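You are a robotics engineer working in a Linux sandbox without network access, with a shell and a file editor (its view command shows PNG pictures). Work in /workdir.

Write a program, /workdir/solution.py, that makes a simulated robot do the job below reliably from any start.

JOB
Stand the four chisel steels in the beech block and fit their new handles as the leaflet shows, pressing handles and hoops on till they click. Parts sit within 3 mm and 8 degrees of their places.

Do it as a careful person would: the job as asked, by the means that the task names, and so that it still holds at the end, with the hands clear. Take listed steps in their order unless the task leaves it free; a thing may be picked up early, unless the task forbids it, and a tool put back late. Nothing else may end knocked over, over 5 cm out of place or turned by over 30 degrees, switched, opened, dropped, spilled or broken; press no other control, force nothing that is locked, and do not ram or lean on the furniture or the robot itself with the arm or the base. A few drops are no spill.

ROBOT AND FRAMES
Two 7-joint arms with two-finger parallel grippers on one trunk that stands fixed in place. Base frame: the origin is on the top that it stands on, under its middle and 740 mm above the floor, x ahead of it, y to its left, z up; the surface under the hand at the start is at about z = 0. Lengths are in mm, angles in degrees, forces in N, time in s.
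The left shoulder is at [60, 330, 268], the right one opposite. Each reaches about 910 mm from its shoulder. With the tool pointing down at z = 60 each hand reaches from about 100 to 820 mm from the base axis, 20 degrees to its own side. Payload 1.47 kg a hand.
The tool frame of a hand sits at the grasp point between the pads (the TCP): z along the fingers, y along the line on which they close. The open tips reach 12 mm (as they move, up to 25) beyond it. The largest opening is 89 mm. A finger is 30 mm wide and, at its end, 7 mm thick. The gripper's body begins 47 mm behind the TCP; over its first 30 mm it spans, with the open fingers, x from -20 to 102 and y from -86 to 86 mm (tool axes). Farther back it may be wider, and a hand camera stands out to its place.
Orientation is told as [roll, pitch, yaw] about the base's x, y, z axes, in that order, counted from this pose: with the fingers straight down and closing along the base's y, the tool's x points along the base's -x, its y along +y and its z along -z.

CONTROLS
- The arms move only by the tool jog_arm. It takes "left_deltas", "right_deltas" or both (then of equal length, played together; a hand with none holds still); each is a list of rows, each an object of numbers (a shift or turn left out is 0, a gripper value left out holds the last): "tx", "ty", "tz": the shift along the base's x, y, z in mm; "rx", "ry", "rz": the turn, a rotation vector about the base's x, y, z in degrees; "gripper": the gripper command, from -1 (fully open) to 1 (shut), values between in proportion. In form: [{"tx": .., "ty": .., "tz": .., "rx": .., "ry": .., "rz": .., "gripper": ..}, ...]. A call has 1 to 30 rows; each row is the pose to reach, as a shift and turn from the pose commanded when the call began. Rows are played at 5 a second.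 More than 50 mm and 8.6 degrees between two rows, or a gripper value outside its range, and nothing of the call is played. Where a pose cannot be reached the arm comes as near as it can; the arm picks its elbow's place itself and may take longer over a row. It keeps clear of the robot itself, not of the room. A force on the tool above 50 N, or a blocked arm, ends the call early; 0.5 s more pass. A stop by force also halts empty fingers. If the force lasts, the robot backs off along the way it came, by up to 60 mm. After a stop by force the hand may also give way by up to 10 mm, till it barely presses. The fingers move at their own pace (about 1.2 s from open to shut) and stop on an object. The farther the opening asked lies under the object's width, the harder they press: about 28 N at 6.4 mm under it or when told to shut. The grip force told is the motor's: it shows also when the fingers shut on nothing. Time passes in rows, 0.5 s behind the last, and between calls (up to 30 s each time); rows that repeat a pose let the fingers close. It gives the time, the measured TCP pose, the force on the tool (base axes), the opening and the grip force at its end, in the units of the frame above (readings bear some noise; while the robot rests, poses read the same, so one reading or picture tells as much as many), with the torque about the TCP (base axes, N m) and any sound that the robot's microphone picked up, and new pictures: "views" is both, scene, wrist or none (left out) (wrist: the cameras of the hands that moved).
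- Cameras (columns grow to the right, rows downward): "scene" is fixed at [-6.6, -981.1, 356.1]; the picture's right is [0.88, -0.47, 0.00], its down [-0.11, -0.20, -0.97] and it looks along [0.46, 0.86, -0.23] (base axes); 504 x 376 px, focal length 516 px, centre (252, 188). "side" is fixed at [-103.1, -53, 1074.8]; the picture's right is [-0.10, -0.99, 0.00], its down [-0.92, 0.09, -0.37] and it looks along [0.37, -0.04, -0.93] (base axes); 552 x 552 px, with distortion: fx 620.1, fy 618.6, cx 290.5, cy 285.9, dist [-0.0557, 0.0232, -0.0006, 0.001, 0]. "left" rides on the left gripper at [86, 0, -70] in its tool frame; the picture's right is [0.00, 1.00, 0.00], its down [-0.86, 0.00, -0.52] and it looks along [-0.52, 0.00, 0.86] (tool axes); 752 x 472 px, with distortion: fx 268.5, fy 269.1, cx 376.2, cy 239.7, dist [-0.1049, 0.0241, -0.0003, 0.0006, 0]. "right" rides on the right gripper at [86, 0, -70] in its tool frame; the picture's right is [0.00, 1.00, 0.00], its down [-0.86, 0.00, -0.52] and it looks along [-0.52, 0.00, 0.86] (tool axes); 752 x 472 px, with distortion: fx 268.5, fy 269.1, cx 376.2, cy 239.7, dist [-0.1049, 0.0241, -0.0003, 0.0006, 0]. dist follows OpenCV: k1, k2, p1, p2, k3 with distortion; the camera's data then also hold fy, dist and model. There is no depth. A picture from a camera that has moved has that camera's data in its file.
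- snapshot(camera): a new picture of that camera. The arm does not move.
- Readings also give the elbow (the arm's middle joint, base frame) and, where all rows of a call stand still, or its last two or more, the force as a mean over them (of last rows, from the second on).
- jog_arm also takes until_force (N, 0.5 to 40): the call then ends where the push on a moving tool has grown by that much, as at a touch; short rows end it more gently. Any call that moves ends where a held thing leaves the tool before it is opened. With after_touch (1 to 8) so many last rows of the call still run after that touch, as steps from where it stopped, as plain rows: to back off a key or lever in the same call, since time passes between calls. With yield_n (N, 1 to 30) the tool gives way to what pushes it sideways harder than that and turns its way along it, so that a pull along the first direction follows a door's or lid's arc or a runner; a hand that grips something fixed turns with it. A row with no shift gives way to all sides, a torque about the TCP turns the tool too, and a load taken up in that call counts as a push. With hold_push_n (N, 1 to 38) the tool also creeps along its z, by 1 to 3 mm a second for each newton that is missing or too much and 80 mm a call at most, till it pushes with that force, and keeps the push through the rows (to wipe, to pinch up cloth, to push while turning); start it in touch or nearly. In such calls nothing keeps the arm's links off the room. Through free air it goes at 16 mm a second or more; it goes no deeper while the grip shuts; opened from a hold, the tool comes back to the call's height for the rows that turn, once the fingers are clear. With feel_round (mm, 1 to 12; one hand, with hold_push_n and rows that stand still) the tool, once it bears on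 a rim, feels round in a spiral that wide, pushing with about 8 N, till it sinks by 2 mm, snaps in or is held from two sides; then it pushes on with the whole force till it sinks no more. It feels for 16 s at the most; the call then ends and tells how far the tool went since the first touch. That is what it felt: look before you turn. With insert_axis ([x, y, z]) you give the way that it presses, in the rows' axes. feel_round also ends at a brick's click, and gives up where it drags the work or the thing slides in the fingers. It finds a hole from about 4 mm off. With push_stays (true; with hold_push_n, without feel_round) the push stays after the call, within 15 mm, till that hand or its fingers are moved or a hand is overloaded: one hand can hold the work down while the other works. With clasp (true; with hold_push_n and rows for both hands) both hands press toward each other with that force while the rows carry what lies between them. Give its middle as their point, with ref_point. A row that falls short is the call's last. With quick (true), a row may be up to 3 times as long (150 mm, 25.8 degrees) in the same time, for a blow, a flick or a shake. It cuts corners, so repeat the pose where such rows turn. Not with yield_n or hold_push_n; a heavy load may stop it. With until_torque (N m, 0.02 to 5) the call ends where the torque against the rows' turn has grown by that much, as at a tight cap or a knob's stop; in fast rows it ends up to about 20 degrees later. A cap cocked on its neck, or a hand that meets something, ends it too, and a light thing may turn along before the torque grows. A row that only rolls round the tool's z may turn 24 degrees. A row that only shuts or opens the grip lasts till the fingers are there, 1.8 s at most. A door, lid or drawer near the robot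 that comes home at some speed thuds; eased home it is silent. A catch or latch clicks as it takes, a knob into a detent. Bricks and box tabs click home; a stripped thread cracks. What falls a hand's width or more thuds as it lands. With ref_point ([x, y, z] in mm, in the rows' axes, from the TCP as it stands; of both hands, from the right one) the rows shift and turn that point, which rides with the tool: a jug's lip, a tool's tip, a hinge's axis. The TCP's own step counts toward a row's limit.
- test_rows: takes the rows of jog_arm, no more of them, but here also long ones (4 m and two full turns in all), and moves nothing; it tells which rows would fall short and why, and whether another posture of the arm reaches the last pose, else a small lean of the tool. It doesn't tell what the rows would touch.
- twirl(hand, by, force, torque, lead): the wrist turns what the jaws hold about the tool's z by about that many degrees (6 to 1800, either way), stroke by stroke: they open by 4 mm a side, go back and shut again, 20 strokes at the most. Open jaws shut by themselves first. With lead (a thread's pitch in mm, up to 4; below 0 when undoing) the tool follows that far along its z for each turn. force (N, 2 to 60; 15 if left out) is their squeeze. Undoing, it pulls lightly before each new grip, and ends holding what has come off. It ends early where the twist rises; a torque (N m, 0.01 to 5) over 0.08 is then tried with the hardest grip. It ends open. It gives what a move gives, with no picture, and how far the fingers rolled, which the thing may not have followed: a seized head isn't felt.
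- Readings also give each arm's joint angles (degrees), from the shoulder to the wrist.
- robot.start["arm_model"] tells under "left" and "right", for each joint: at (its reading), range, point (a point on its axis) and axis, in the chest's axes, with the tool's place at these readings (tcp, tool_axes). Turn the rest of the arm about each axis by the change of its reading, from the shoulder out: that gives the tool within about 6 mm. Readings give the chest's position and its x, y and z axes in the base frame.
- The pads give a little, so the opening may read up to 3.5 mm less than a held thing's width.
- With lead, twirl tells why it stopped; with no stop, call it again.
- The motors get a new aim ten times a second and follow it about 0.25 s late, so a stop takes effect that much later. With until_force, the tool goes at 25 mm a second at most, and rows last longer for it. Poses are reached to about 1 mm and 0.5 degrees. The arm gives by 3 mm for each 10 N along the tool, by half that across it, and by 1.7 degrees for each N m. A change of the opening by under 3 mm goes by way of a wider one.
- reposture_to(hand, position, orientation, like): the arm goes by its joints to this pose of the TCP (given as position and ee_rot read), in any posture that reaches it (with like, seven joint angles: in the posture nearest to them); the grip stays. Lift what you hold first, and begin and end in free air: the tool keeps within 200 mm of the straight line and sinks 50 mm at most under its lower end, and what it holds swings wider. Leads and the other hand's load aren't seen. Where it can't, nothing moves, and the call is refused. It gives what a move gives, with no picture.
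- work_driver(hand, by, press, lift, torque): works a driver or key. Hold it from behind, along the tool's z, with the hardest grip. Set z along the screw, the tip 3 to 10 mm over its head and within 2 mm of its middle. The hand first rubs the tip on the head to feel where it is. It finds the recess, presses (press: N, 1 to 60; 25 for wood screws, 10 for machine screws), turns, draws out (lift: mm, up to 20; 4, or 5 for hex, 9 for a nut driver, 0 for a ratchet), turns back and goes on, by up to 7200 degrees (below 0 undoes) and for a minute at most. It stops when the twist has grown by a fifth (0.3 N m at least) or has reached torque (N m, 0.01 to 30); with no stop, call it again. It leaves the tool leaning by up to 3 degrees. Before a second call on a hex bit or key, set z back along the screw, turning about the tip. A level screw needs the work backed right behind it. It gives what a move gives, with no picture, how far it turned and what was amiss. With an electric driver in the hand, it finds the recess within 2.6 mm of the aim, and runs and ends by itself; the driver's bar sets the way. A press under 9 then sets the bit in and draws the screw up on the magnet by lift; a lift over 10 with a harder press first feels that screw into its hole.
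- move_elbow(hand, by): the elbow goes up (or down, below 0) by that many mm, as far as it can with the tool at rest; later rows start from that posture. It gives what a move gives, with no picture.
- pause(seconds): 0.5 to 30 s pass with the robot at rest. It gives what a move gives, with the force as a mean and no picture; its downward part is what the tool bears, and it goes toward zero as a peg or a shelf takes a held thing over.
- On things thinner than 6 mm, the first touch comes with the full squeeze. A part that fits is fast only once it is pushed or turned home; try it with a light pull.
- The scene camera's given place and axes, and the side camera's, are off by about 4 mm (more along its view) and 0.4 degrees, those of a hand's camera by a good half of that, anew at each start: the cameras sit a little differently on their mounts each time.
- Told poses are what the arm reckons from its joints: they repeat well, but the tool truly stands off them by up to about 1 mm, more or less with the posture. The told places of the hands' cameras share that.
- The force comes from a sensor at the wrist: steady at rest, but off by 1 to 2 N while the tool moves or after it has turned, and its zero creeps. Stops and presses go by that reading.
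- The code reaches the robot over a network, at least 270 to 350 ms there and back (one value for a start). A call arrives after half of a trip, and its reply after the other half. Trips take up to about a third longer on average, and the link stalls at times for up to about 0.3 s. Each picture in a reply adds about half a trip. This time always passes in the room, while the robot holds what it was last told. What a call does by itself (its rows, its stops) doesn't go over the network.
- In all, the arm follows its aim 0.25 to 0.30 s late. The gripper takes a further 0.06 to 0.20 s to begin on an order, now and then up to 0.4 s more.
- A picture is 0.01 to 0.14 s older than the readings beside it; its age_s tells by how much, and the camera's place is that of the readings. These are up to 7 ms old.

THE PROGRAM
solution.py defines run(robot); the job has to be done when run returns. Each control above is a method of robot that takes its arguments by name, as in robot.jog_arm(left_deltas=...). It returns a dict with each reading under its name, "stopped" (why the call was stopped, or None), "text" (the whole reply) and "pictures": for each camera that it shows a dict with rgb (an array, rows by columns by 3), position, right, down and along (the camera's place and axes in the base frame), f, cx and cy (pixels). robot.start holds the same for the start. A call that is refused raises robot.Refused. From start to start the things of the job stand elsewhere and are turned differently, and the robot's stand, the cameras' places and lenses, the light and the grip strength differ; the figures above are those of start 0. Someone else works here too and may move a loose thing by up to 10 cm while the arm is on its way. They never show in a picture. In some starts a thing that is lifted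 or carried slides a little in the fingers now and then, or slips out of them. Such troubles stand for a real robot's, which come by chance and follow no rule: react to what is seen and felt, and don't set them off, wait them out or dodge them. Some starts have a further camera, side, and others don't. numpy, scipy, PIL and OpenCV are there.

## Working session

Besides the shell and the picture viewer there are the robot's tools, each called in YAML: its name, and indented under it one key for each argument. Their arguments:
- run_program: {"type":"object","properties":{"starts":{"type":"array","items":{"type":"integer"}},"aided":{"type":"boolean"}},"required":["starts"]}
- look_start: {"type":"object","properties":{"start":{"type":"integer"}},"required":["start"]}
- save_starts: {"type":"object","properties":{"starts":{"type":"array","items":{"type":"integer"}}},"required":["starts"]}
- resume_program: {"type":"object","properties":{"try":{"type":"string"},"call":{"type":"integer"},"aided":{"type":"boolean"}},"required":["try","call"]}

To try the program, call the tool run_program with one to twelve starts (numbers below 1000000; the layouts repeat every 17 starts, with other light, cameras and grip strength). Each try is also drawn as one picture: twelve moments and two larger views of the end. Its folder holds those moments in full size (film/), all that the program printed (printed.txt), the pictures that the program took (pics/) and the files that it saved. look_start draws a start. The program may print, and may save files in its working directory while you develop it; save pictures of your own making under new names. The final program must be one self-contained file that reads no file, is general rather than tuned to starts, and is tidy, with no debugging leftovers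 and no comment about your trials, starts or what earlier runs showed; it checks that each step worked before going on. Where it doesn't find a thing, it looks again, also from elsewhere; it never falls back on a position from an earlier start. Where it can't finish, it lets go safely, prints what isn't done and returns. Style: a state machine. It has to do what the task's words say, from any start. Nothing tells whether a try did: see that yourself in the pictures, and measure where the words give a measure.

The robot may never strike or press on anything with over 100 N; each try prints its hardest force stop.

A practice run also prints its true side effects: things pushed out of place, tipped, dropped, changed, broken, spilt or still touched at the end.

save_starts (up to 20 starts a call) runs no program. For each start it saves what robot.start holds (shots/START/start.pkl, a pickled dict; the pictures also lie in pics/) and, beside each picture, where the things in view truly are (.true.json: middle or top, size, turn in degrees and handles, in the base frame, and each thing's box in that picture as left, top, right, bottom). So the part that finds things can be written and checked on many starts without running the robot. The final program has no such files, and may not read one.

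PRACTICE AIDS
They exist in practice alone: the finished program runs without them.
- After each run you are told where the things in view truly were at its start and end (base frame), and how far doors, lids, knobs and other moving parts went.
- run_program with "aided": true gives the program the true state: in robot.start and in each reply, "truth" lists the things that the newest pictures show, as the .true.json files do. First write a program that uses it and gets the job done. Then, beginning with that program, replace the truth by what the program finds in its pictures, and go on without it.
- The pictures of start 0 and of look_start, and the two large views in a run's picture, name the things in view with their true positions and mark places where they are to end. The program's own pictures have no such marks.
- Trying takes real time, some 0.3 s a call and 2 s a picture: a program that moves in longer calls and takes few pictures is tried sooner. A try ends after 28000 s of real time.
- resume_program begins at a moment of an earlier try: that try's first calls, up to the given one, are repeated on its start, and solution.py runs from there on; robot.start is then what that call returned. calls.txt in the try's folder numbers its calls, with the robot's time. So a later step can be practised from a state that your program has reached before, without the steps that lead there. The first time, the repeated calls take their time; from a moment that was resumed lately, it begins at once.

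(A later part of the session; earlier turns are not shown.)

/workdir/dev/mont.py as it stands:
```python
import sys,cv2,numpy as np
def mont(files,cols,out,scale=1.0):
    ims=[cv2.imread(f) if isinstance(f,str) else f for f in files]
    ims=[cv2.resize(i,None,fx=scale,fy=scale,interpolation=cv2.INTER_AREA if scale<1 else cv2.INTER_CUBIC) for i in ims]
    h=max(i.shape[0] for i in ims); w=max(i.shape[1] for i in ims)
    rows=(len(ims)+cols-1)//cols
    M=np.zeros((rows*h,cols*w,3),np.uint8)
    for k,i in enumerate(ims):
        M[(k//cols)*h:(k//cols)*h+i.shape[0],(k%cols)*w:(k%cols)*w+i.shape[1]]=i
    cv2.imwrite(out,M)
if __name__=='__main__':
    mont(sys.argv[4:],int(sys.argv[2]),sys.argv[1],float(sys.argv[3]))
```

```bash
cd /workdir; cat src/i_job.py
```

```text
# ---------------------------------------------------------------- the job

# x, y, yaw and pitch of the left hand for a look over the bench; the right one's are their mirror images.
SURVEY = [(400, 130, 0, 0), (240, 240, 0, 15), (360, 480, 75, 0), (200, 480, 120, 15),
          (240, 160, 105, 0), (480, 120, 180, 0), (480, 320, 180, 0)]
BENCH_AREA = np.array([[0, 576], [-576, 576]])
OPEN, HOVER, LIFT, OVERSHOOT, SWUNG = 89, 22, 48, 10, 12
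BESIDE_HOOP, HOOP_OPENING, LEANING, PLUMB, EXAMINATIONS = 268, 52, 4.5, 2.3, 10
AIM_OFFSETS = [(0, 0), (0, 0), (1.5, 0), (-1.5, 0), (0, 1.2), (0, -1.2)]


def strayed(before, after, kind):
    """How far either end of a part is from where it was; a ring's axis counts as if it were longer."""
    ends = (kind.height / 2 + np.array([[-1], [1]]) * max(kind.height / 2, 20)) * UP
    return length(placed(before, ends) - placed(after, ends)).max()


class Job:
    """The state machine.  Each state is a method that gives the next one; a Setback leads to recover."""

    def __init__(self, robot):
        self.mover, self.bench = Mover(robot), Bench()
        self.planner = Planner(self.bench, self.mover.arms)
        self.arm, self.views = self.mover.arms[0], []
        self.part = self.size = self.move = self.held = self.lost_at = self.setback = None
        self.surveys = self.vain_surveys = self.misses = self.setbacks = self.clicks = 0
        self.in_doubt, self.patience = True, 50
        self.opening, self.plumb = OPEN, set()
        self.examined, self.last_side, self.past = [0] * 4, [0] * 4, [0.9] * 4

    def run(self):
        state = self.choose
        while state:
            try:
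                state = state()
            except Setback as setback:
                print(f"{state.__name__}: {setback}")
                self.setback, self.patience = setback, self.patience - 1
                state = self.recover if self.patience > -10 else None
        undone = [f"{kind.name} in slot {size + 1}" for size, stack in enumerate(self.bench.stacks)
                  for kind in build(size)[len(stack):]]
        undone = undone or [f"chisel {size + 1} was not seen to stand plumb" for size in {0, 1, 2, 3} - self.plumb]
        print("Not done: " + ", ".join(undone) if undone else "All four chisels are fitted.")

    def choose(self):
        """Count what sits on its seat as fitted, and pick the next part of the leaflet's current step."""
        bench = self.bench
        if bench.block is None:
            return self.survey if self.surveys < 4 else self.finish
        for size in range(4):
            part = bench.occupant(size)
            if part and self.is_seated(part, size):
                bench.fasten(part, size)
                self.clicks = self.mover.clicks
        step = min(map(len, bench.stacks))
        if self.patience <= 0:
            return self.finish
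        if step == 4:
            self.size = min((size for size in range(4) if size not in self.plumb and self.examined[size] < EXAMINATIONS),
                            key=self.examined.__getitem__, default=None)
            return self.finish if self.size is None else self.examine
        tasks = [(part, size) for size in range(4) for part in bench.loose() if len(bench.stacks[size]) == step
                 and part.kind is bench.wanted(size) and part.size in (None, size)]
        if self.in_doubt or bench.missing() and self.vain_surveys < (1 if tasks else 4):
            return self.survey
        if not tasks:
            return self.finish
        occupants = [bench.occupant(size) for size in range(4)]
        self.part, self.size = min(tasks, key=lambda task: (
            occupants[task[1]] not in (None, task[0]), task[0].failures, task[0] is not occupants[task[1]],
            task[0] is not self.part, task[0].upright == (task[0].kind is HANDLE)))
        return self.locate

    def is_seated(self, part, size):
        """Whether a part stands on a chisel's seat and, if it is one that clicks, has just clicked."""
        if part.kind is not self.bench.wanted(size) or part.kind.clicks and not self.has_clicked():
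            return False
        offset = origin(part.pose) - origin(self.bench.seat(size))
        return part.upright and abs(offset[2]) < 3 and length(offset) < 9

    def has_clicked(self):
        return self.mover.clicks > self.clicks

    # ---- finding things

    def survey(self):
        """Look over the whole bench, each time from somewhat different places."""
        bench, self.views = self.bench, []
        first, relief = bench.block is None, bench.hazards()
        dx, dy, _ = rotated(turn(z=137 * self.surveys), np.array([45.0, 0, 0])) * (self.surveys > 0)
        self.surveys += 1
        for self.arm, (x, y, yaw, pitch) in itertools.product(self.mover.arms, SURVEY):
            side = self.arm.side
            goal = (shift(x + dx, side * (y + dy), 230) @ turn(z=side * (yaw + abs(dx))) @ turn(y=pitch)
                    @ POINTING_DOWN)
            goal = clear_above(goal[None], relief)
            if np.isfinite(reach_cost(self.arm, goal, relief))[0]:
                with contextlib.suppress(OutOfReach):
                    self.views.append(self.mover.travel(self.arm, goal[0], relief, OPEN, look=True))
        if (first or not bench.is_in_place(self.views)) and not bench.find_block(self.views):
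            raise Setback("the block was not found")
        bench.review(self.views, BENCH_AREA, aloft=not first)
        if first:
            bench.calibrate(self.views, [part for part in bench.parts if part.upright and part.score > SURE
                                         and not part.kind.is_steel], 4)
        self.vain_surveys += bool(bench.missing()) and not first
        self.in_doubt, self.lost_at, self.views = False, None, []
        return self.choose

    def look(self, points, face=None):
        """Take a picture of some points from another side than so far; of a face that looks some way, a close one."""
        self.arm = self.planner.nearest_arm(points.mean(0))
        for _ in range(3):
            goal = self.planner.viewpoint(points, self.arm, self.views, face)
            with contextlib.suppress(OutOfReach):
                return self.views.append(self.mover.travel(self.arm, goal, self.bench.hazards(), OPEN, look=True))
        raise OutOfReach("no viewpoint is within reach")

    def lose(self, part, place):
        """Forget where a part is; gives the state that looks for it."""
        print(f"a {part.kind.name} is not where it was")
        if part in self.bench.parts:
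            self.bench.parts.remove(part)
        self.lost_at, self.vain_surveys = place, 0
        self.patience -= 1
        return self.search_nearby

    def search_nearby(self):
        """Look round the place where a part went missing."""
        centre, self.views = np.clip(self.lost_at[:2], *(BENCH_AREA + [[100, 0], [0, 0]]).T), []
        for offset in rotated(turn(z=[20, 110, 200, 290]), np.array([70.0, 0, 0])):
            spot = np.clip(centre + offset[:2], *(BENCH_AREA + [[130, 0], [0, 0]]).T)
            self.look(np.c_[spot + grid(*[(-30, 0, 30)] * 2), np.full(9, 25)])
        if not self.bench.is_in_place(self.views):
            raise Setback("the block or the board has moved")
        self.bench.review(self.views, centre[:, None] + (-120, 120), aloft=True)
        return self.choose

    def locate(self):
        """Look at the part, and at any neighbour that doesn't show where it should."""
        part, bench, self.views = self.part, self.bench, []
        self.look(part.points)
        if not bench.confirm(part, self.views):
            self.look(part.points)
            if not bench.confirm(part, self.views):
                return self.lose(part, part.middle)
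        for other in bench.loose():
            if other is not part and length(other.middle - part.middle) < 160 and not bench.shows(other, self.views):
                self.look(other.points)
                if not bench.confirm(other, self.views[-1:]):
                    return self.lose(other, other.middle)
        return self.inspect if part.kind.is_ring or not part.upright else self.approach

    def inspect(self):
        """Look closely at how the part lies, and which way round it is."""
        part, bench = self.part, self.bench
        for face in part.open_ends() if part.kind.is_ring else [None]:
            self.look(part.points, face)
        if not bench.confirm(part, self.views):
            return self.lose(part, part.middle)
        if not part.kind.is_steel:
            bench.orient(part, self.views)
        return self.approach

    # ---- taking a part

    def approach(self):
        """Plan the move, bring the open fingers over the part, and look once more."""
        self.move = move = self.planner.next_move(self.part, self.size, self.arm)
        if not move:
            raise Setback(f"no way found to take a {self.part.kind.name}")
        part, before, self.arm, self.opening = move.part, move.part.pose, move.arm, move.opening
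        tips = placed(move.pick, hand_points(round(move.opening))[0])[:, 2].min()
        self.mover.grip(self.arm, move.opening)
        view = self.mover.travel(self.arm, raised(move.pick, part.points[:, 2].max() + 14 - tips),
                                 self.bench.hazards(), look=True)
        if not (self.bench.confirm if part.upright else self.bench.shows)(part, [view]):
            self.rise()
            return self.lose(part, part.middle)
        if strayed(before, part.pose, part.kind) > 3:
            self.patience -= 1
            self.rise()
            return self.approach if self.patience > 0 else self.choose
        self.move = move._replace(pick=shift(*(origin(part.pose) - origin(before)) * (1, 1, 0)) @ move.pick)
        self.mover.rehearse(self.arm, between(self.arm.tool, self.move.pick))
        return self.take

    def take(self):
        """Go down round the part, shut the fingers and lift it; for a grasp close to the ground, feel for that."""
        move, arm = self.move, self.arm
        room = -self.bench.fixed.overlap(placed(move.pick, hand_points(round(move.width))[0]), 0)
        growth = max(0, fingertip(move.width) - fingertip(move.opening))
        beyond = (room + growth + 2.5) * (room < TIP_CLEARANCE - 0.1)
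        self.mover.slide(arm, raised(move.pick, origin(arm.tool)[2] - origin(move.pick)[2]))
        if self.mover.press(arm, raised(move.pick, -beyond), 4) < beyond + 3:
            if beyond:
                self.mover.slide(arm, raised(arm.tool, growth + FELT_CLEARANCE))
            self.mover.grip(arm, 0)
        if not self.is_holding():
            arm.shunned.append(move.pick)
            raise Setback(f"the fingers did not get hold of the {move.part.kind.name}")
        self.bench.parts.remove(move.part)
        self.hold(inverse(move.grasp))
        self.misses, self.setbacks, self.clicks, self.lost_at = 0, 0, self.mover.clicks, None
        self.mover.slide(arm, raised(arm.tool, LIFT), step=12)
        return self.carry

    def is_holding(self):
        return -min(4, self.move.width / 2) < self.arm.width - self.move.width < 2.5

    def hold(self, pose):
        """Note how the part sits in the tool's frame; None when the hand is empty."""
        self.held = pose
        self.arm.load = np.zeros((0, 3)) if pose is None else placed(pose, self.move.part.kind.points)

    def rise(self):
        """Draw the hand straight up, clear of everything."""
        self.mover.slide(self.arm, clear_above(self.arm.tool[None], self.bench.hazards())[0], step=15)

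    # ---- placing it

    def carry(self):
        """Bring the part over its goal, a lying steel so high that it may swing down, and look at it there."""
        move, kind = self.move, self.move.part.kind
        height = kind.height if kind.is_steel and lean(move.goal) > 45 else kind.entry + HOVER
        over = raised(move.goal, height) @ move.grasp
        self.views = [self.mover.travel(self.arm, over, self.bench.relief(), look=True)]
        self.mover.rehearse(self.arm, between(over, move.goal @ move.grasp))
        return self.align if move.fits else self.set_down

    def choose_goal(self, may_fit=True):
        """Choose anew where and how the part in the hand is to go."""
        planner = Planner(self.bench, self.mover.arms, self.move)
        self.move = planner.another_goal(self.size, may_fit and self.move.part is self.part)
        return self.carry

    def measure_held(self, view):
        """See how the part sits between the pads; gives by how much it has swung, or None if it doesn't show."""
        kind, gripped = self.move.part.kind, inverse(self.move.grasp)
        if not self.is_holding():
            raise Setback(f"the {kind.name} has left the fingers")
        axis = gripped[:3, 2]
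        along = (fingertip(self.move.width) - 8) * axis[2] - origin(gripped) @ axis
        pivot = (view.tool @ shift(*origin(gripped) + np.clip(along, 0, kind.height) * axis)
                 @ turn(y=np.degrees(np.arctan2(axis[0], axis[2]))))
        pose, score = find_held(kind, view, view.tool @ gripped, pivot)
        if score < LIKELY - 0.05:
            return None
        self.hold(inverse(view.tool) @ pose)
        view.mask(placed(pose, kind.points[::3]))
        if strayed(self.held, gripped, kind) > 4:
            self.move = self.move._replace(grasp=inverse(self.held))
        return lean(inverse(gripped) @ self.held)

    def over_seat(self, height):
        """The tool's pose with the held part in line with its seat, at some height over it."""
        seat = self.bench.seat(self.size) @ shift(*AIM_OFFSETS[self.misses % len(AIM_OFFSETS)], height)
        if self.part.kind.is_steel:
            return seat @ turn(z=180 * (self.move.goal[:3, 0] @ seat[:3, 0] < 0)) @ inverse(self.held)
        return aligned(self.arm.tool @ self.held, seat) @ inverse(self.held)

    def align(self):
        """Measure the part and its seat in one picture, and line them up."""
        kind = self.part.kind
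        sight = self.bench.sight_slot if kind.is_steel else self.bench.sight_chisel
        for _ in range(3):
            swing = self.measure_held(self.views[-1])
            if swing is None or swing > SWUNG:
                raise Setback(f"the {kind.name} doesn't sit in the fingers as it should")
            if not sight(self.views[-1], self.size):
                raise Setback(f"slot {self.size + 1} doesn't show as it should")
            over = self.over_seat(kind.entry + HOVER)
            if strayed(over @ self.held, self.arm.tool @ self.held, kind) < 4:
                break
            self.views = [self.mover.slide(self.arm, over, look=True)]
        return self.insert

    def insert(self):
        """Lower the part onto its seat; press a handle or a hoop until it clicks."""
        kind, arm = self.part.kind, self.arm
        self.mover.slide(arm, self.over_seat(kind.entry + 8), step=8)
        goal = self.over_seat(-OVERSHOOT)
        for force in (3, 8, 14):
            left = self.mover.press(arm, goal, force) - OVERSHOOT
            if not self.is_holding():
                raise Setback(f"the {kind.name} has left the fingers")
            if self.has_clicked() if kind.clicks else 1 - OVERSHOOT < left < 5:
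                return self.release
            if left > kind.entry - 3:
                break
        print(f"the {kind.name} stopped {left:.0f} mm short of its seat")
        self.misses += 1
        if kind.clicks and left < 3:
            self.part.doubt(self.size)
            raise Setback(f"the {kind.name} won't click")
        if self.misses % len(AIM_OFFSETS) == 0:
            raise Setback(f"the {kind.name} won't go on")
        self.mover.slide(arm, self.over_seat(kind.entry + HOVER), step=5)
        if not kind.is_steel:
            arm.shunned.append(arm.tool)
        return self.choose_goal

    def set_down(self):
        """Lower the part onto a free spot."""
        swing = self.measure_held(self.views[-1])
        move, arm, kind = self.move, self.arm, self.move.part.kind
        if swing and swing > SWUNG:
            if kind.is_steel and lean(move.goal) > 45:
                return self.lay_over
            raise Setback(f"the {kind.name} has swung in the fingers")
        goal = aligned(arm.tool @ self.held, move.goal) @ inverse(self.held)
        goal = raised(goal, max(-2, self.bench.fixed.overlap(placed(goal, hand_points(round(move.width))[0]), 0) + 0.5))
        if swing is not None:
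            self.mover.slide(arm, raised(goal, kind.entry), step=12)
        self.mover.press(arm, goal, 3)
        return self.release

    def lay_over(self):
        """Stand a steel that has swung down on its cutting edge, and lower its tang so that it swings back."""
        arm, goal, hanging = self.arm, self.move.goal, self.arm.tool @ self.held
        pinch = placed(inverse(self.held), (fingertip(self.move.width) - 8) * UP[None]) * UP
        standing = shift(*origin(goal) - origin(hanging)) @ hanging
        steels = between(standing, aligned(standing, goal), angle=4)
        tools = shift(*(placed(steels, pinch) - placed(hanging, pinch))[:, 0].T) @ arm.tool
        self.mover.slide(arm, raised(tools[0], 25), step=12)
        self.mover.jog(arm, np.concatenate([tools, tools[-1:]]), until_force=6, views="none")
        return self.release

    def let_go(self):
        """Lower the part where it is until it touches something."""
        self.move = self.move._replace(goal=self.arm.tool @ self.held, fits=False)
        for _ in range(6):
            if self.mover.press(self.arm, raised(self.arm.tool, -60), 3) > 3:
                break
        return self.release

    def release(self):
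        """Open the fingers and draw them back; a part that hasn't clicked is then looked at."""
        move, part, bench = self.move, self.move.part, self.bench
        part.pose = aligned(self.arm.tool @ self.held, bench.seat(self.size) if move.fits else move.goal)
        self.hold(None)
        bench.parts.append(part)
        part.parkings += not move.fits
        self.patience -= not move.fits
        self.mover.grip(self.arm, move.opening)
        if move.fits and not part.kind.clicks:
            return self.check
        self.rise()
        return self.choose

    def check(self):
        """Make sure, with the hand drawn back, that a steel or a ferrule has stayed on its seat."""
        part, bench = self.part, self.bench
        view = self.mover.slide(self.arm, clear_above(self.arm.tool[None], bench.relief())[0], look=True, step=15)
        pivot, hidden = bench.slot(self.size), bench.relief(bench.stacks[self.size] + [part]).hides
        starts = [nudged(pivot, [0, 0, 0, 0, along, 0]) @ part.pose for along in (0, -2, 2)]
        part.pose, score = best_fit(part.kind.shape, starts, [view], pivot, [1, 1, 1.5, 1, 1, 2], hidden, 4)
        return self.choose if score > LIKELY and self.is_seated(part, self.size) else self.lose(part, part.middle)

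    # ---- standing the chisels plumb

    def examine(self):
        """Look down on a finished chisel, with the fingers across the row, and see whether it stands plumb."""
        bench, size, self.opening = self.bench, self.size, HOOP_OPENING
        self.examined[size] += 1
        self.arm, tool = self.planner.across_row(size, BESIDE_HOOP + 32, self.arm)
        view = self.mover.travel(self.arm, tool, bench.relief(), self.opening, look=True)
        if not (bench.sight_slot(view, size) and bench.sight_chisel(view, size)):
            self.arm.shunned.append(tool)
            raise Setback(f"chisel {size + 1} doesn't show as it should")
        if abs(bench.tipping(size)) < PLUMB:
            self.plumb.add(size)
        return self.choose if size in self.plumb or self.examined[size] >= EXAMINATIONS else self.nudge

    def nudge(self):
        """Lean a chisel over with one finger, and ease it back just past upright with the other.

        Its foot then lies at the wall of the slot that it leans on, which is where it leans least.
        It is eased farther if it has fallen back before, and less far if it went too far.
        """
        arm, size, slot = self.arm, self.size, self.bench.slot(self.size)
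        side, over, beside = np.sign(self.bench.tipping(size)), arm.tool, raised(arm.tool, -32)
        self.past[size] += 0.6 * side * self.last_side[size]
        self.last_side[size] = side
        self.plumb.clear()
        if self.mover.press(arm, beside, 4) > 3:
            raise Setback(f"the fingers did not get round hoop {size + 1}")
        gap, off_centre = arm.width / 2 - HOOP.radius, (inverse(slot) @ beside)[0, 3]
        for way in (side * (gap + LEANING), -side * (gap + self.past[size])):
            self.mover.slide(arm, shift(*(way - off_centre) * slot[:3, 0]) @ beside, step=0.9)
        self.mover.follow(arm, np.array([beside, raised(beside, 16), over]))
        return self.examine

    # ---- when something goes wrong

    def recover(self):
        """Get the hand clear, and go on from what is then known."""
        move, arm, is_reach = self.move, self.arm, isinstance(self.setback, OutOfReach)
        if self.held is not None and self.is_holding():
            return self.try_again
        dropped, place = self.held is not None, origin(arm.tool)
        self.hold(None)
        if arm.width < self.opening - 2:
            self.mover.grip(arm, self.opening)
        self.rise()
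        if dropped:
            return self.lose(move.part, place)
        if self.part:
            self.part.failures += 1
        if is_reach:
            return self.choose
        self.in_doubt |= self.lost_at is not None or not self.part
        self.lost_at = place
        return self.choose if self.in_doubt else self.search_nearby

    def try_again(self):
        """Try the part in the hand twice more, from other sides; then put it down and look over the bench."""
        move, arm = self.move, self.arm
        self.setbacks += 1
        if move.fits and move.part.kind.clicks and self.has_clicked():
            return self.release
        if self.setbacks > 5:
            return self.let_go
        if not move.part.kind.is_steel:
            arm.shunned.append(move.goal @ move.grasp)
        self.mover.slide(arm, raised(arm.tool, move.part.kind.entry), step=5)
        if self.setbacks > 2:
            self.in_doubt = True
            move.part.failures += 1
        return self.choose_goal(may_fit=self.setbacks <= 2)

    def finish(self):
        """Leave the hands clear."""
        for self.arm in self.mover.arms:
            self.mover.park(self.arm, self.bench.hazards())


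def run(robot):
    Job(robot).run()
```

```bash
cd /workdir; cat dev/hooks.py; for r in 77 84; do echo == $r; grep -n '!!' runs/028_start$r/log.txt | cut -c1-160; done
```

```text
"""development wrapper: logs to log.txt, saves overlays in dbg/"""
import sys,os,time,pickle,re,inspect,resource,traceback
sys.path.insert(0,'/workdir/dev')
import numpy as np, cv2
cv2.setNumThreads(1)
def install(M):
    np.set_printoptions(precision=1,suppress=True,linewidth=200)
    os.makedirs('dbg',exist_ok=True); F=open('log.txt','w',buffering=1); S=dict(n=0,t=0,k=0,truth={})
    def log(*a): print(*a,file=F)
    class Abort(BaseException): pass
    S.update(Abort=Abort,said=[],rec=[])
    def pr(*a):
        log('!!',*a,*([S['last']] if re.search('short of its goal|was stopped',a[0]) else [])); S['said'].append(re.sub(r'\d+ mm short','',a[0])[:45])
        if len(S['said'])<=5 or re.match('All|Not',a[0]): print('#%d'%S['n'],a[0][:80])
        if S['said'].count(S['said'][-1])>=8 or len(S['said'])>24: raise Abort()
    M.print=pr
    reh=M.Mover.rehearse
    def rh(self,arm,poses):
        try: reh(self,arm,poses)
        except M.Setback: log('    REHEARSAL failed',arm.name,M.origin(poses[-1]),S['verdict'][S['verdict'].find('('):][:120],arm.joints); raise
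    M.Mover.rehearse=rh
    init=M.Mover.__init__
    class Proxy:
        def __init__(s,r): s.r=r
        def __getattr__(s,k): return getattr(s.r,k)
        def test_rows(s,**kw):
            S['n']+=1; S['verdict']='(refused'; r=s.r.test_rows(**kw); S['verdict']=r['text']; return r
    M.Mover.__init__=lambda self,robot:init(self,Proxy(robot))
    def record(tag,kind,pose,views,**more):
        S['rec'].append(dict(tag=tag,n=S['n'],kind=kind.name,pose=pose,truth=S['truth'],views=[(v.arm.name,M.origin(v.told),v.tool,v.width,v.arm.mount) for v in views],**more))
    call=M.Mover.call
    def c(self,control,**kw):
        S['n']+=1
        try: r=call(self,control,**kw)
        except M.Setback as e: log(' #%d refused'%S['n'],e); raise
        S['t']=r.get('t',0); h=re.findall(r'heard[^\n]*|out of reach[^\n]*',r['text'])
        name='left' if 'left_deltas' in kw or kw.get('hand')=='left' else 'right'
        S['last']=(name,r[name+'_joint angles'],r[name+'_position'],r[name+'_wrist_force'],[l for l in r['text'].split('\n') if ': [' not in l][:4])
        if r['stopped'] or h or 'until_force' in kw or sys._getframe(2).f_code.co_name=='take':
            log('   #%d'%S['n'],control,kw.get('until_force',''),'STOP %s'%re.sub(r'stopped in | \(\w+ hand\)|the force on the tool changed.*','',r['stopped'])[:50] if r['stopped'] else '',*h,np.array(r[name+'_position']),'F',np.array(r[name+'_wrist_force']),'w',r[name+'_gripper_width'])
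        if r.get('truth'): S['truth']=r['truth']
        return r
    M.Mover.call=c
    def crop(v,shape,pose,hidden):
        P,px,n,w=[i[0] for i in v.outline(shape,pose[None])]
        if hidden is not None and len(P): w=w*~hidden(P,v.eye)
        if not len(px): return None
        lo=np.clip(px.min(0)-14,0,[700,420]).astype(int); hi=np.clip(px.max(0)+14,lo+20,[752,472]).astype(int); s=min(4,420/max(hi-lo))
        im=cv2.resize(v.rgb[lo[1]:hi[1],lo[0]:hi[0],::-1],None,fx=s,fy=s,interpolation=cv2.INTER_CUBIC); im=(255*(im/255.)**.8).astype(np.uint8)
        for u in ((px[w>.2]-lo+.5)*s-.5): cv2.circle(im,(int(u[0]*16),int(u[1]*16)),12,(0,255,0),-1,cv2.LINE_AA,4)
        return im
    def save(tag,views,shape,pose,hidden,score):
        for j,v in enumerate(views[:2]):
            im=crop(v,shape,pose,hidden)
            if im is None: continue
            cv2.putText(im,'%d %s %.2f'%(S['n'],tag,score),(2,12),0,.42,(0,0,255),1,cv2.LINE_AA); S['k']+=1
            cv2.imwrite('dbg/%03d_%03d_%s.jpg'%(S['n'],S['k'],tag),im)
    def true_near(kind,mid):
        key={'ferrule':'ferrule','handle':'handle','hoop':'hoop'}.get(kind.name,'chisel')
        T=S['truth']; T=T.get('things',[]) if isinstance(T,dict) else T
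        T=[t for t in T if key in t['name']]
        if not T: return ''
        t=min(T,key=lambda t:np.linalg.norm(t['centre']-mid)); d=np.array(t['centre'])-mid
        return 'TRUE%s t%d'%(np.round(d,1),t['tilt'])+(' y%d'%t['yaw'] if kind.is_steel else '') if np.linalg.norm(d)<40 else ''
    refine=M.refine
    def rf(shape,pose,views,frame,spread,hidden=None,reach=6.0):
        p,sc=refine(shape,pose,views,frame,spread,hidden,reach); who=sys._getframe(1).f_code.co_name
        if who in('sight_slot','is_in_place') or who=='shows' and sc<.36:
            m=M.inverse(frame)@p@M.inverse(pose)@frame
            log('   ',who,'%.2f'%sc,M.origin(m),M.rotation_vector(m),*([M.origin(frame)] if who=='shows' else []))
            if who!='is_in_place': save(who.replace('sight_',''),views,shape,p,hidden,sc)
        return p,sc
    M.refine=rf
    fh=M.find_held
    def fhd(kind,view,expected,pivot):
        p,sc=fh(kind,view,expected,pivot); m=M.inverse(pivot)@p@M.inverse(expected)@pivot
        log('    held','%.2f'%sc,M.origin(m),M.rotation_vector(m),true_near(kind,M.Part(kind,p).middle),*(['my y%.0f'%(M.heading(p[:3,0])-90)] if kind.is_steel else [])); record('held',kind,p,[view],start=expected,frame=pivot); save('held',[view],kind.shape,p,None,sc)
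        return p,sc
    M.find_held=fhd
    bf=M.best_fit
    def bft(shape,starts,views,frame,spread,hidden=None,reach=6.0):
        p,sc=bf(shape,starts,views,frame,spread,hidden,reach); fr=sys._getframe(1); who=fr.f_code.co_name
        if who in('sight_chisel','check'):
            m=M.inverse(frame)@p; L=fr.f_locals; kind=L['part'].kind if who=='check' else L['stack'][-1].kind
            mid=M.Part(kind,p if who=='check' else p@M.shift(z=kind.seat)).middle
            log('   ',who,'%.2f'%sc,M.placed(M.inverse(frame),mid[None])[0],'axis',np.degrees(m[:2,2]),mid,true_near(kind,mid)); record(who,kind,p,views,frame=frame); save(who.replace('sight_',''),views,shape,p,hidden,sc)
        return p,sc
    M.best_fit=bft
    fit=M.Bench.fit
    def ft(self,part,views,relief,rivals=()):
        before=part.middle; sc=fit(self,part,views,relief,rivals)
        if sys._getframe(1).f_code.co_name=='confirm':
            log('    fit',part.kind.name,len(views),'%.2f'%sc,part.middle,'d',part.middle-before,'lean %.0f'%M.lean(part.pose),true_near(part.kind,part.middle),*(['my y%.0f'%(M.heading(part.pose[:3,0])-90)] if part.kind.is_steel and part.upright else [])); save('fit',views,part.kind.shape,part.pose,relief.hides,sc)
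        return sc
    M.Bench.fit=ft
    ori=M.Bench.orient
    def orient(self,part,views):
        l,c=M.lean(part.pose),part.conviction; ax=part.pose[:3,2]; ori(self,part,views)
        log('    orient',part.kind.name,'lean %.0f'%M.lean(part.pose),'FLIPPED' if ax@part.pose[:3,0 if part.kind.is_steel else 2]<0 else '','conv %.2f -> %.2f'%(c,part.conviction),true_near(part.kind,part.middle)); record('orient',part.kind,part.pose,views)
    M.Bench.orient=orient
    nm=M.Planner.next_move
    def nmv(self,*a):
        m=nm(self,*a)
        if m:
            tl=lambda T:'%+d'%((180-M.lean(T))*np.sign(T[2,0]+1e-6))
            log('    plan',m.part.kind.name,m.arm.name,'%.1f'%m.cost,'fit' if m.fits else 'PARK %s'%M.origin(m.goal),tl(m.pick),tl(m.goal@m.grasp),'w',m.width,m.opening,'z %.1f'%m.pick[2,3])
        return m
    M.Planner.next_move=nmv
    def wrap(name):
        f=getattr(M.Job,name)
        def g(self,*a):
            if name in('recover','survey','search_nearby','let_go','finish','try_again','nudge','lay_over'): log('#%d t%.0f'%(S['n'],S['t']),name)
            if name=='locate': log('#%d t%.0f locate'%(S['n'],S['t']),self.part.kind.name,self.part.middle,'-> slot',self.size)
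            if name in('survey','search_nearby','choose'):
                try: pickle.dump(dict(block=self.bench.block,board=self.bench.board,mounts=[a.mount for a in self.mover.arms],parts=[(p.kind.name,p.pose,p.score,p.size,p.fitted,p.colour) for p in self.bench.parts]),open('dbg/state%03d.pkl'%S['n'],'wb'))
                except Exception: pass
            r=f(self,*a)
            if name in('survey','search_nearby'): log('    found',' '.join('%s(%d,%d,%d)%.2f'%(p.kind.name[:3],*p.middle[:2],M.lean(p.pose),p.score) for p in self.bench.parts if not p.fitted),'missing',[k.name for k in self.bench.missing()])
            return r
        g.__name__=name; setattr(M.Job,name,g)
    for n in('survey','search_nearby','choose','locate','recover','finish','let_go','try_again','nudge','lay_over'):
        if hasattr(M.Job,n): wrap(n)
    def done():
        pickle.dump(S['rec'],open('dbg/rec.pkl','wb')); print(len(S['said'])-1,'troubles','calls',S['n'],'t %.0f'%S['t'],'cpu %.0f'%time.process_time(),'MB',resource.getrusage(0).ru_maxrss//1024)
    return S,log,done
== 77
37:!! align: the 30 mm steel doesn't sit in the fingers as it should
57:!! take: the left arm fell short of its goal ('left', [-17.0, -24.2, -9.8, 174.2, -1.1, 59.8, 6.2], [162.7, 366.4, 46.6], [0.5, 0.2, -0.4], ['t: 307.6', 'lef
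61:!! try_again: the left arm fell short of its goal ('left', [-17.1, -24.4, -9.8, 174.1, -1.1, 60.1, 6.2], [162.6, 366.6, 47.6], [0.6, 0.0, -0.3], ['t: 308.6',
65:!! try_again: the left arm fell short of its goal ('left', [-17.0, -24.4, -9.8, 174.1, -1.1, 60.1, 6.2], [162.7, 366.6, 47.5], [0.5, 0.1, -0.4], ['t: 309.7',
69:!! try_again: the left arm fell short of its goal ('left', [-17.0, -24.4, -9.8, 174.1, -1.1, 60.1, 6.2], [162.7, 366.6, 47.5], [0.5, 0.0, -0.2], ['t: 310.7',
73:!! try_again: the left arm fell short of its goal ('left', [-17.0, -24.4, -9.8, 174.1, -1.1, 60.1, 6.2], [162.7, 366.6, 47.5], [0.5, 0.1, -0.3], ['t: 311.8',
77:!! try_again: the left arm fell short of its goal ('left', [-17.0, -24.4, -9.8, 174.1, -1.1, 60.1, 6.2], [162.7, 366.6, 47.5], [0.4, -0.1, -0.3], ['t: 312.8'
85:!! a ferrule is not where it was
134:!! align: slot 4 doesn't show as it should
139:!! align: slot 4 doesn't show as it should
144:!! align: slot 4 doesn't show as it should
224:!! take: the left arm was stopped: stopped in row 6 (left hand): the held thing left the tool; the commanded pose is now the measured one ('left', [50.7, -2
226:!! a hoop is not where it was
306:!! All four chisels are fitted.
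== 84
29:!! carry: the left arm was stopped: stopped in row 12 (left hand): the held thing left the tool; the commanded pose is now the measured one ('left', [15.5, -
31:!! a 22 mm steel is not where it was
44:!! the 22 mm steel stopped 44 mm short of its seat
50:!! the 22 mm steel stopped 41 mm short of its seat
60:!! the 22 mm steel stopped 33 mm short of its seat
64:!! the 22 mm steel stopped 42 mm short of its seat
70:!! the 22 mm steel stopped 41 mm short of its seat
74:!! the 22 mm steel stopped 40 mm short of its seat
75:!! insert: the 22 mm steel won't go on
157:!! carry: no way found for the right arm
225:!! take: the fingers did not get hold of the hoop
257:!! carry: the right arm was stopped: stopped in row 1 (right hand): the held thing left the tool; the commanded pose is now the measured one ('right', [-17.
259:!! a hoop is not where it was
311:!! All four chisels are fitted.
```

```bash
cd /workdir; cat dev/off.py; cat dev/t_ori2.py; cat dev/t_held2.py; cat dev/rec.py
```

```text
"""offline helpers"""
import sys; sys.path.insert(0,'/workdir'); sys.path.insert(0,'/workdir/dev')
import json,glob,os,pickle,time
import numpy as np, cv2
import main as M
from main import *
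from rect import vstack,hstack
from mont import mont
np.set_printoptions(precision=2,suppress=True,linewidth=160)
CAM=np.eye(4); CAM[:3,:3]=np.array([[0,1,0],[-.8563,0,-.5164],[-.5164,0,.8563]]).T; CAM[:3,3]=[86,0,-70]
class FakeArm:
    def __init__(s,name): s.name=name; s.mount=np.eye(4); s.width=88.9; s.tool=None
def loadview(fn,arms,width=88.9):
    p=json.load(open(fn[:-4]+'.json')); p['rgb']=cv2.imread(fn)[:,:,::-1].copy()
    arm=arms['left' if 'left' in os.path.basename(fn) else 'right']
    T=np.eye(4); u,_,v=np.linalg.svd(np.array([p['right'],p['down'],p['along']]).T); T[:3,:3]=u@v; T[:3,3]=p['position']
    arm.tool=T@inverse(CAM); arm.width=width
    v=View(p,arm); v.name=os.path.basename(fn); return v
def newarms(): return {h:FakeArm(h) for h in('left','right')}
def draw(v,items,box=None,s=4,gamma=.8,mask=False,hidden=None):
    """items: [(shape,pose)]"""
    O=[[i[0] for i in v.outline(sh,p[None])] for sh,p in items]
    if box is None:
        px=np.vstack([o[1] for o in O]); lo=np.maximum(px.min(0)-12,0).astype(int); hi=np.minimum(px.max(0)+12,[752,472]).astype(int); box=(*lo,*hi)
    x0,y0,x1,y1=box
    if x1<=x0 or y1<=y0: return np.zeros((4,4,3),np.uint8)
    im=v.rgb[y0:y1,x0:x1,::-1].copy()
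    if mask: im[v.free[y0:y1,x0:x1]==0,2]=120
    im=(255*(cv2.resize(im,None,fx=s,fy=s,interpolation=cv2.INTER_CUBIC)/255.)**gamma).astype(np.uint8)
    for P,px,n,w in O:
        if hidden: w=w*~hidden(P,v.eye)
        for u in ((px[w>.2]-[x0,y0]+.5)*s-.5): cv2.circle(im,(int(u[0]*16),int(u[1]*16)),16 if s>2 else 8,(0,255,0),-1,cv2.LINE_AA,4)
    return im
def sheet(ims,W=1500):
    rows=[];row=[];w=0
    for i in ims:
        if w+i.shape[1]>W and row: rows.append(hstack(row));row=[];w=0
        row.append(i);w+=i.shape[1]+2
    rows.append(hstack(row)); return vstack(rows)
from truth import layout
def rundir(s): return sorted(glob.glob(f'/workdir/runs/*_start{s}'))[0]
def survey(s):
    arms=newarms(); F=[f for f in sorted(glob.glob(rundir(s)+'/pics/*.png')) if ('left' in f or 'right' in f) and '/000_' not in f]
    return arms,[loadview(f,arms) for f in F]
def trueblock(s):
    t=[t for t in layout(s) if t['name'].startswith('narrow')][0]['centre']
    return np.array([335 if t[0]>450 else 285,t[1]-235.])
def show(im,name='/tmp/m.png'): cv2.imwrite(name,im)
def calibrated(s):
    arms,V=survey(s); tb=trueblock(s)
    b,bo=calibrate(V,[BLOCK,BOARD],[shift(*tb)]*2,Relief(placed(shift(*tb),np.vstack([board_fittings(),block_top()]))).hides,9)
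    return arms,V,b,bo
def truepose(t,flip=False):
    """rough pose from a truth record"""
    n=t['name']; kind=FERRULE if 'ferr' in n else HOOP if 'hoop' in n else HANDLE if 'handle' in n else STEELS[['na','me','wi','br'].index(n[:2])]
    if t['tilt']<5: R=np.eye(4)
    else: R=turn(z=t['yaw']-90+180*flip)@turn(y=t['tilt'])
    return kind,shift(*t['centre'])@R@shift(z=-kind.height/2)
def part_refine(kind,pose,V,hid,up,reaches=7):
    c=placed(pose,UP[None]*kind.height/2)[0]
    return refine(kind.shape,pose,V,shift(*c),[4,4,1,.2,.2,3] if up else [4,4,4,10,10,10],hid,reaches)
KINDS={k.name:k for k in STEELS+[FERRULE,HANDLE,HOOP]}
def known(s):
    arms,V=survey(s); B=Bench(); b,bo,parts,mounts=pickle.load(open(f'/workdir/dev/found{s}.pkl','rb'))
    for k in arms: arms[k].mount=mounts[k]
    for v in V: v.mask_gripper()
    B.settle(b,bo)
    for n,p,sc,col in parts: B.parts.append(Part(KINDS[n],p,sc)); B.parts[-1].colour=col
    return arms,V,B
def state(run,n):
    d=glob.glob(f'/workdir/runs/{run}')[0]; S=pickle.load(open(f'{d}/dbg/state{n:03d}.pkl','rb')); B=Bench(); B.settle(S['block'],S['board'])
    for nm,p,sc,size,fit,col in S['parts']:
        q=Part(KINDS[nm],p,sc); q.size,q.fitted,q.colour=size,fit,col; B.parts.append(q)
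    st=pickle.load(open('/workdir/shots/0/start.pkl','rb')); arms=[Arm(n,st) for n in('left','right')]
    for a,m in zip(arms,S['mounts']): a.mount=m
    return B,arms
class FakeRobot:
    def __init__(s,n): s.start=pickle.load(open(f'/workdir/shots/{n}/start.pkl','rb'))
def setup(run,n):
    """bench with stacks, mover, planner"""
    B,_=state(run,n); mv=Mover(FakeRobot(0))
    for p in sorted(B.parts,key=lambda p:p.kind.seat):
        if p.fitted: B.stacks[p.size].append(p)
    return B,mv,Planner(B,mv.arms)
from rec import *
from multiprocessing import Pool
cv2.setNumThreads(1)
D=[]
for d in sorted(glob.glob('/workdir/runs/*/dbg/rec.pkl')):
  run=os.path.basename(d[:-12])
  for r in records(run,['orient']):
    K=r['K']
    if K.name!='hoop' or not r['T']: continue
    P=Part(K,r['pose']); t=true_near(r,K,P.middle); B=lastate(r); B.parts=[q for q in B.parts if length(q.middle-P.middle)>14]; rel=B.relief()
    if abs(lean(P.pose)-t['tilt'])>90: P.pose=P.turned_over()
    D.append((run,r['n'],t['tilt'],P.pose,r['V'],B,rel))
print([(d[0][-2:],d[2]) for d in D])
def ev(a):
    prof,rims=a; HOOP.shape=Shape(Turned(prof,rims,3.5)); out=[]
    for run,n,tilt,pose,V,B,rel in D:
        P=Part(HOOP,pose); Q=Part(HOOP,P.turned_over()); B.fit(P,V,rel); B.fit(Q,V,rel); out.append((tilt,P.score,P.score-Q.score))
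    o=np.array(out); up=o[:,0]<10; dn=o[:,0]>170; rest=~up&~dn
    return '%s %s up %.2f min %.2f mean %.2f | down %s %s | other %s'%('' if prof is P0 else prof,rims,o[up,1].mean(),o[up,2].min(),o[up,2].mean(),np.round(o[dn,1],2),np.round(o[dn,2],2),np.round(o[rest,2],2))
P0=[(12.8, 0), (13.8, 0), (13.8, 10), (12.7, 12.6), (11.5, 12.6), (11.5, 1.5)]
if __name__=='__main__':
    A=[(P0,r) for r in ({1:1,3:.7,4:1,5:.5},{0:.7,1:1,3:.7,4:1,5:.5},{0:1,1:1,3:1,4:1,5:.5},{0:1,1:1,3:1,4:1},{0:1,1:1,3:1,4:1,5:.25},{0:1,1:1,2:.3,3:1,4:1,5:.25})]
    for l in Pool(2).imap(ev,A): print(l[l.index('{'):])
from rec import *
def one(run):
    out=[]
    for r in records(run,['held']):
        k=r['K']; v=r['V'][0]; p,sc=find_held(k,v,r['start'],r['frame']); t=true_near(r,k,Part(k,p).middle)
        if t is None: continue
        m=inverse(r['frame'])@p@inverse(r['start'])@r['frame']
        e=lambda q:np.r_[np.array(t['centre'])-Part(k,q).middle,lean(q)-t['tilt']]
        out.append((run,r['n'],k.name,sc,np.r_[origin(m)[[0,2]],rotation_vector(m)[1:]],e(p),e(r['pose']),strayed(p,r['start'],k) if 0 else 0))
    return out
if __name__=='__main__':
    from multiprocessing import Pool
    cv2.setNumThreads(1)
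    out=sum(Pool(2).map(one,[os.path.basename(d[:-12]) for d in sorted(glob.glob('/workdir/runs/*/dbg/rec.pkl'))][:8],1),[]); E={}
    for run,n,name,sc,d,e,old,_ in out:
        E.setdefault(name.split()[-1],[]).append((length(e[:3]),length(old[:3]),abs(e[3]),abs(old[3]),sc))
        if length(e[:3])>3.2 or 2.5<abs(e[3])<90 or sc<.45: print('  ',run[-2:],n,name,'%.2f'%sc,np.round(d,1),'err',np.round(e,1),'old',np.round(old,1))
    print({k:np.round(np.minimum(v,8).mean(0),2).tolist() for k,v in E.items()})
from off import *
def records(run,tags=None):
    d=glob.glob(f'/workdir/runs/{run}')[0]; R=pickle.load(open(d+'/dbg/rec.pkl','rb'))
    F=[f for f in sorted(glob.glob(d+'/pics/*.png')) if 'left' in f or 'right' in f]
    pos=np.array([json.load(open(f[:-4]+'.json'))['position'] for f in F]); num=np.array([int(os.path.basename(f)[:3]) for f in F])
    for r in R:
        if tags and r['tag'] not in tags: continue
        V=[]
        for name,p,tool,width,mount in r['views']:
            ok=np.flatnonzero(length(pos-p)<.02); ok=ok[num[ok]<=r['n']+1] if (num[ok]<=r['n']+1).any() else ok
            f=F[ok[-1]]; arm=FakeArm(name); arm.mount=mount; arm.tool=tool; arm.width=width
            pic=json.load(open(f[:-4]+'.json')); pic['rgb']=cv2.imread(f)[:,:,::-1].copy(); v=View(pic,arm); v.name=os.path.basename(f); V.append(v)
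        r['V']=V; r['K']=KINDS[r['kind']]; r['dir']=d
        T=r['truth']; r['T']=T.get('things',[]) if isinstance(T,dict) else T
        yield r
def lastate(r):
    ns=[int(f[-7:-4]) for f in glob.glob(r['dir']+'/dbg/state*.pkl')]; n=max(k for k in ns if k<=r['n'])
    return state(os.path.basename(r['dir']),n)[0]
def true_near(r,kind,mid):
    key={'ferrule':'ferrule','handle':'handle','hoop':'hoop'}.get(kind.name,'chisel')
    T=[t for t in r['T'] if key in t['name']]
    if not T: return None
    t=min(T,key=lambda t:np.linalg.norm(t['centre']-mid)); return t if np.linalg.norm(t['centre']-mid)<40 else None
```

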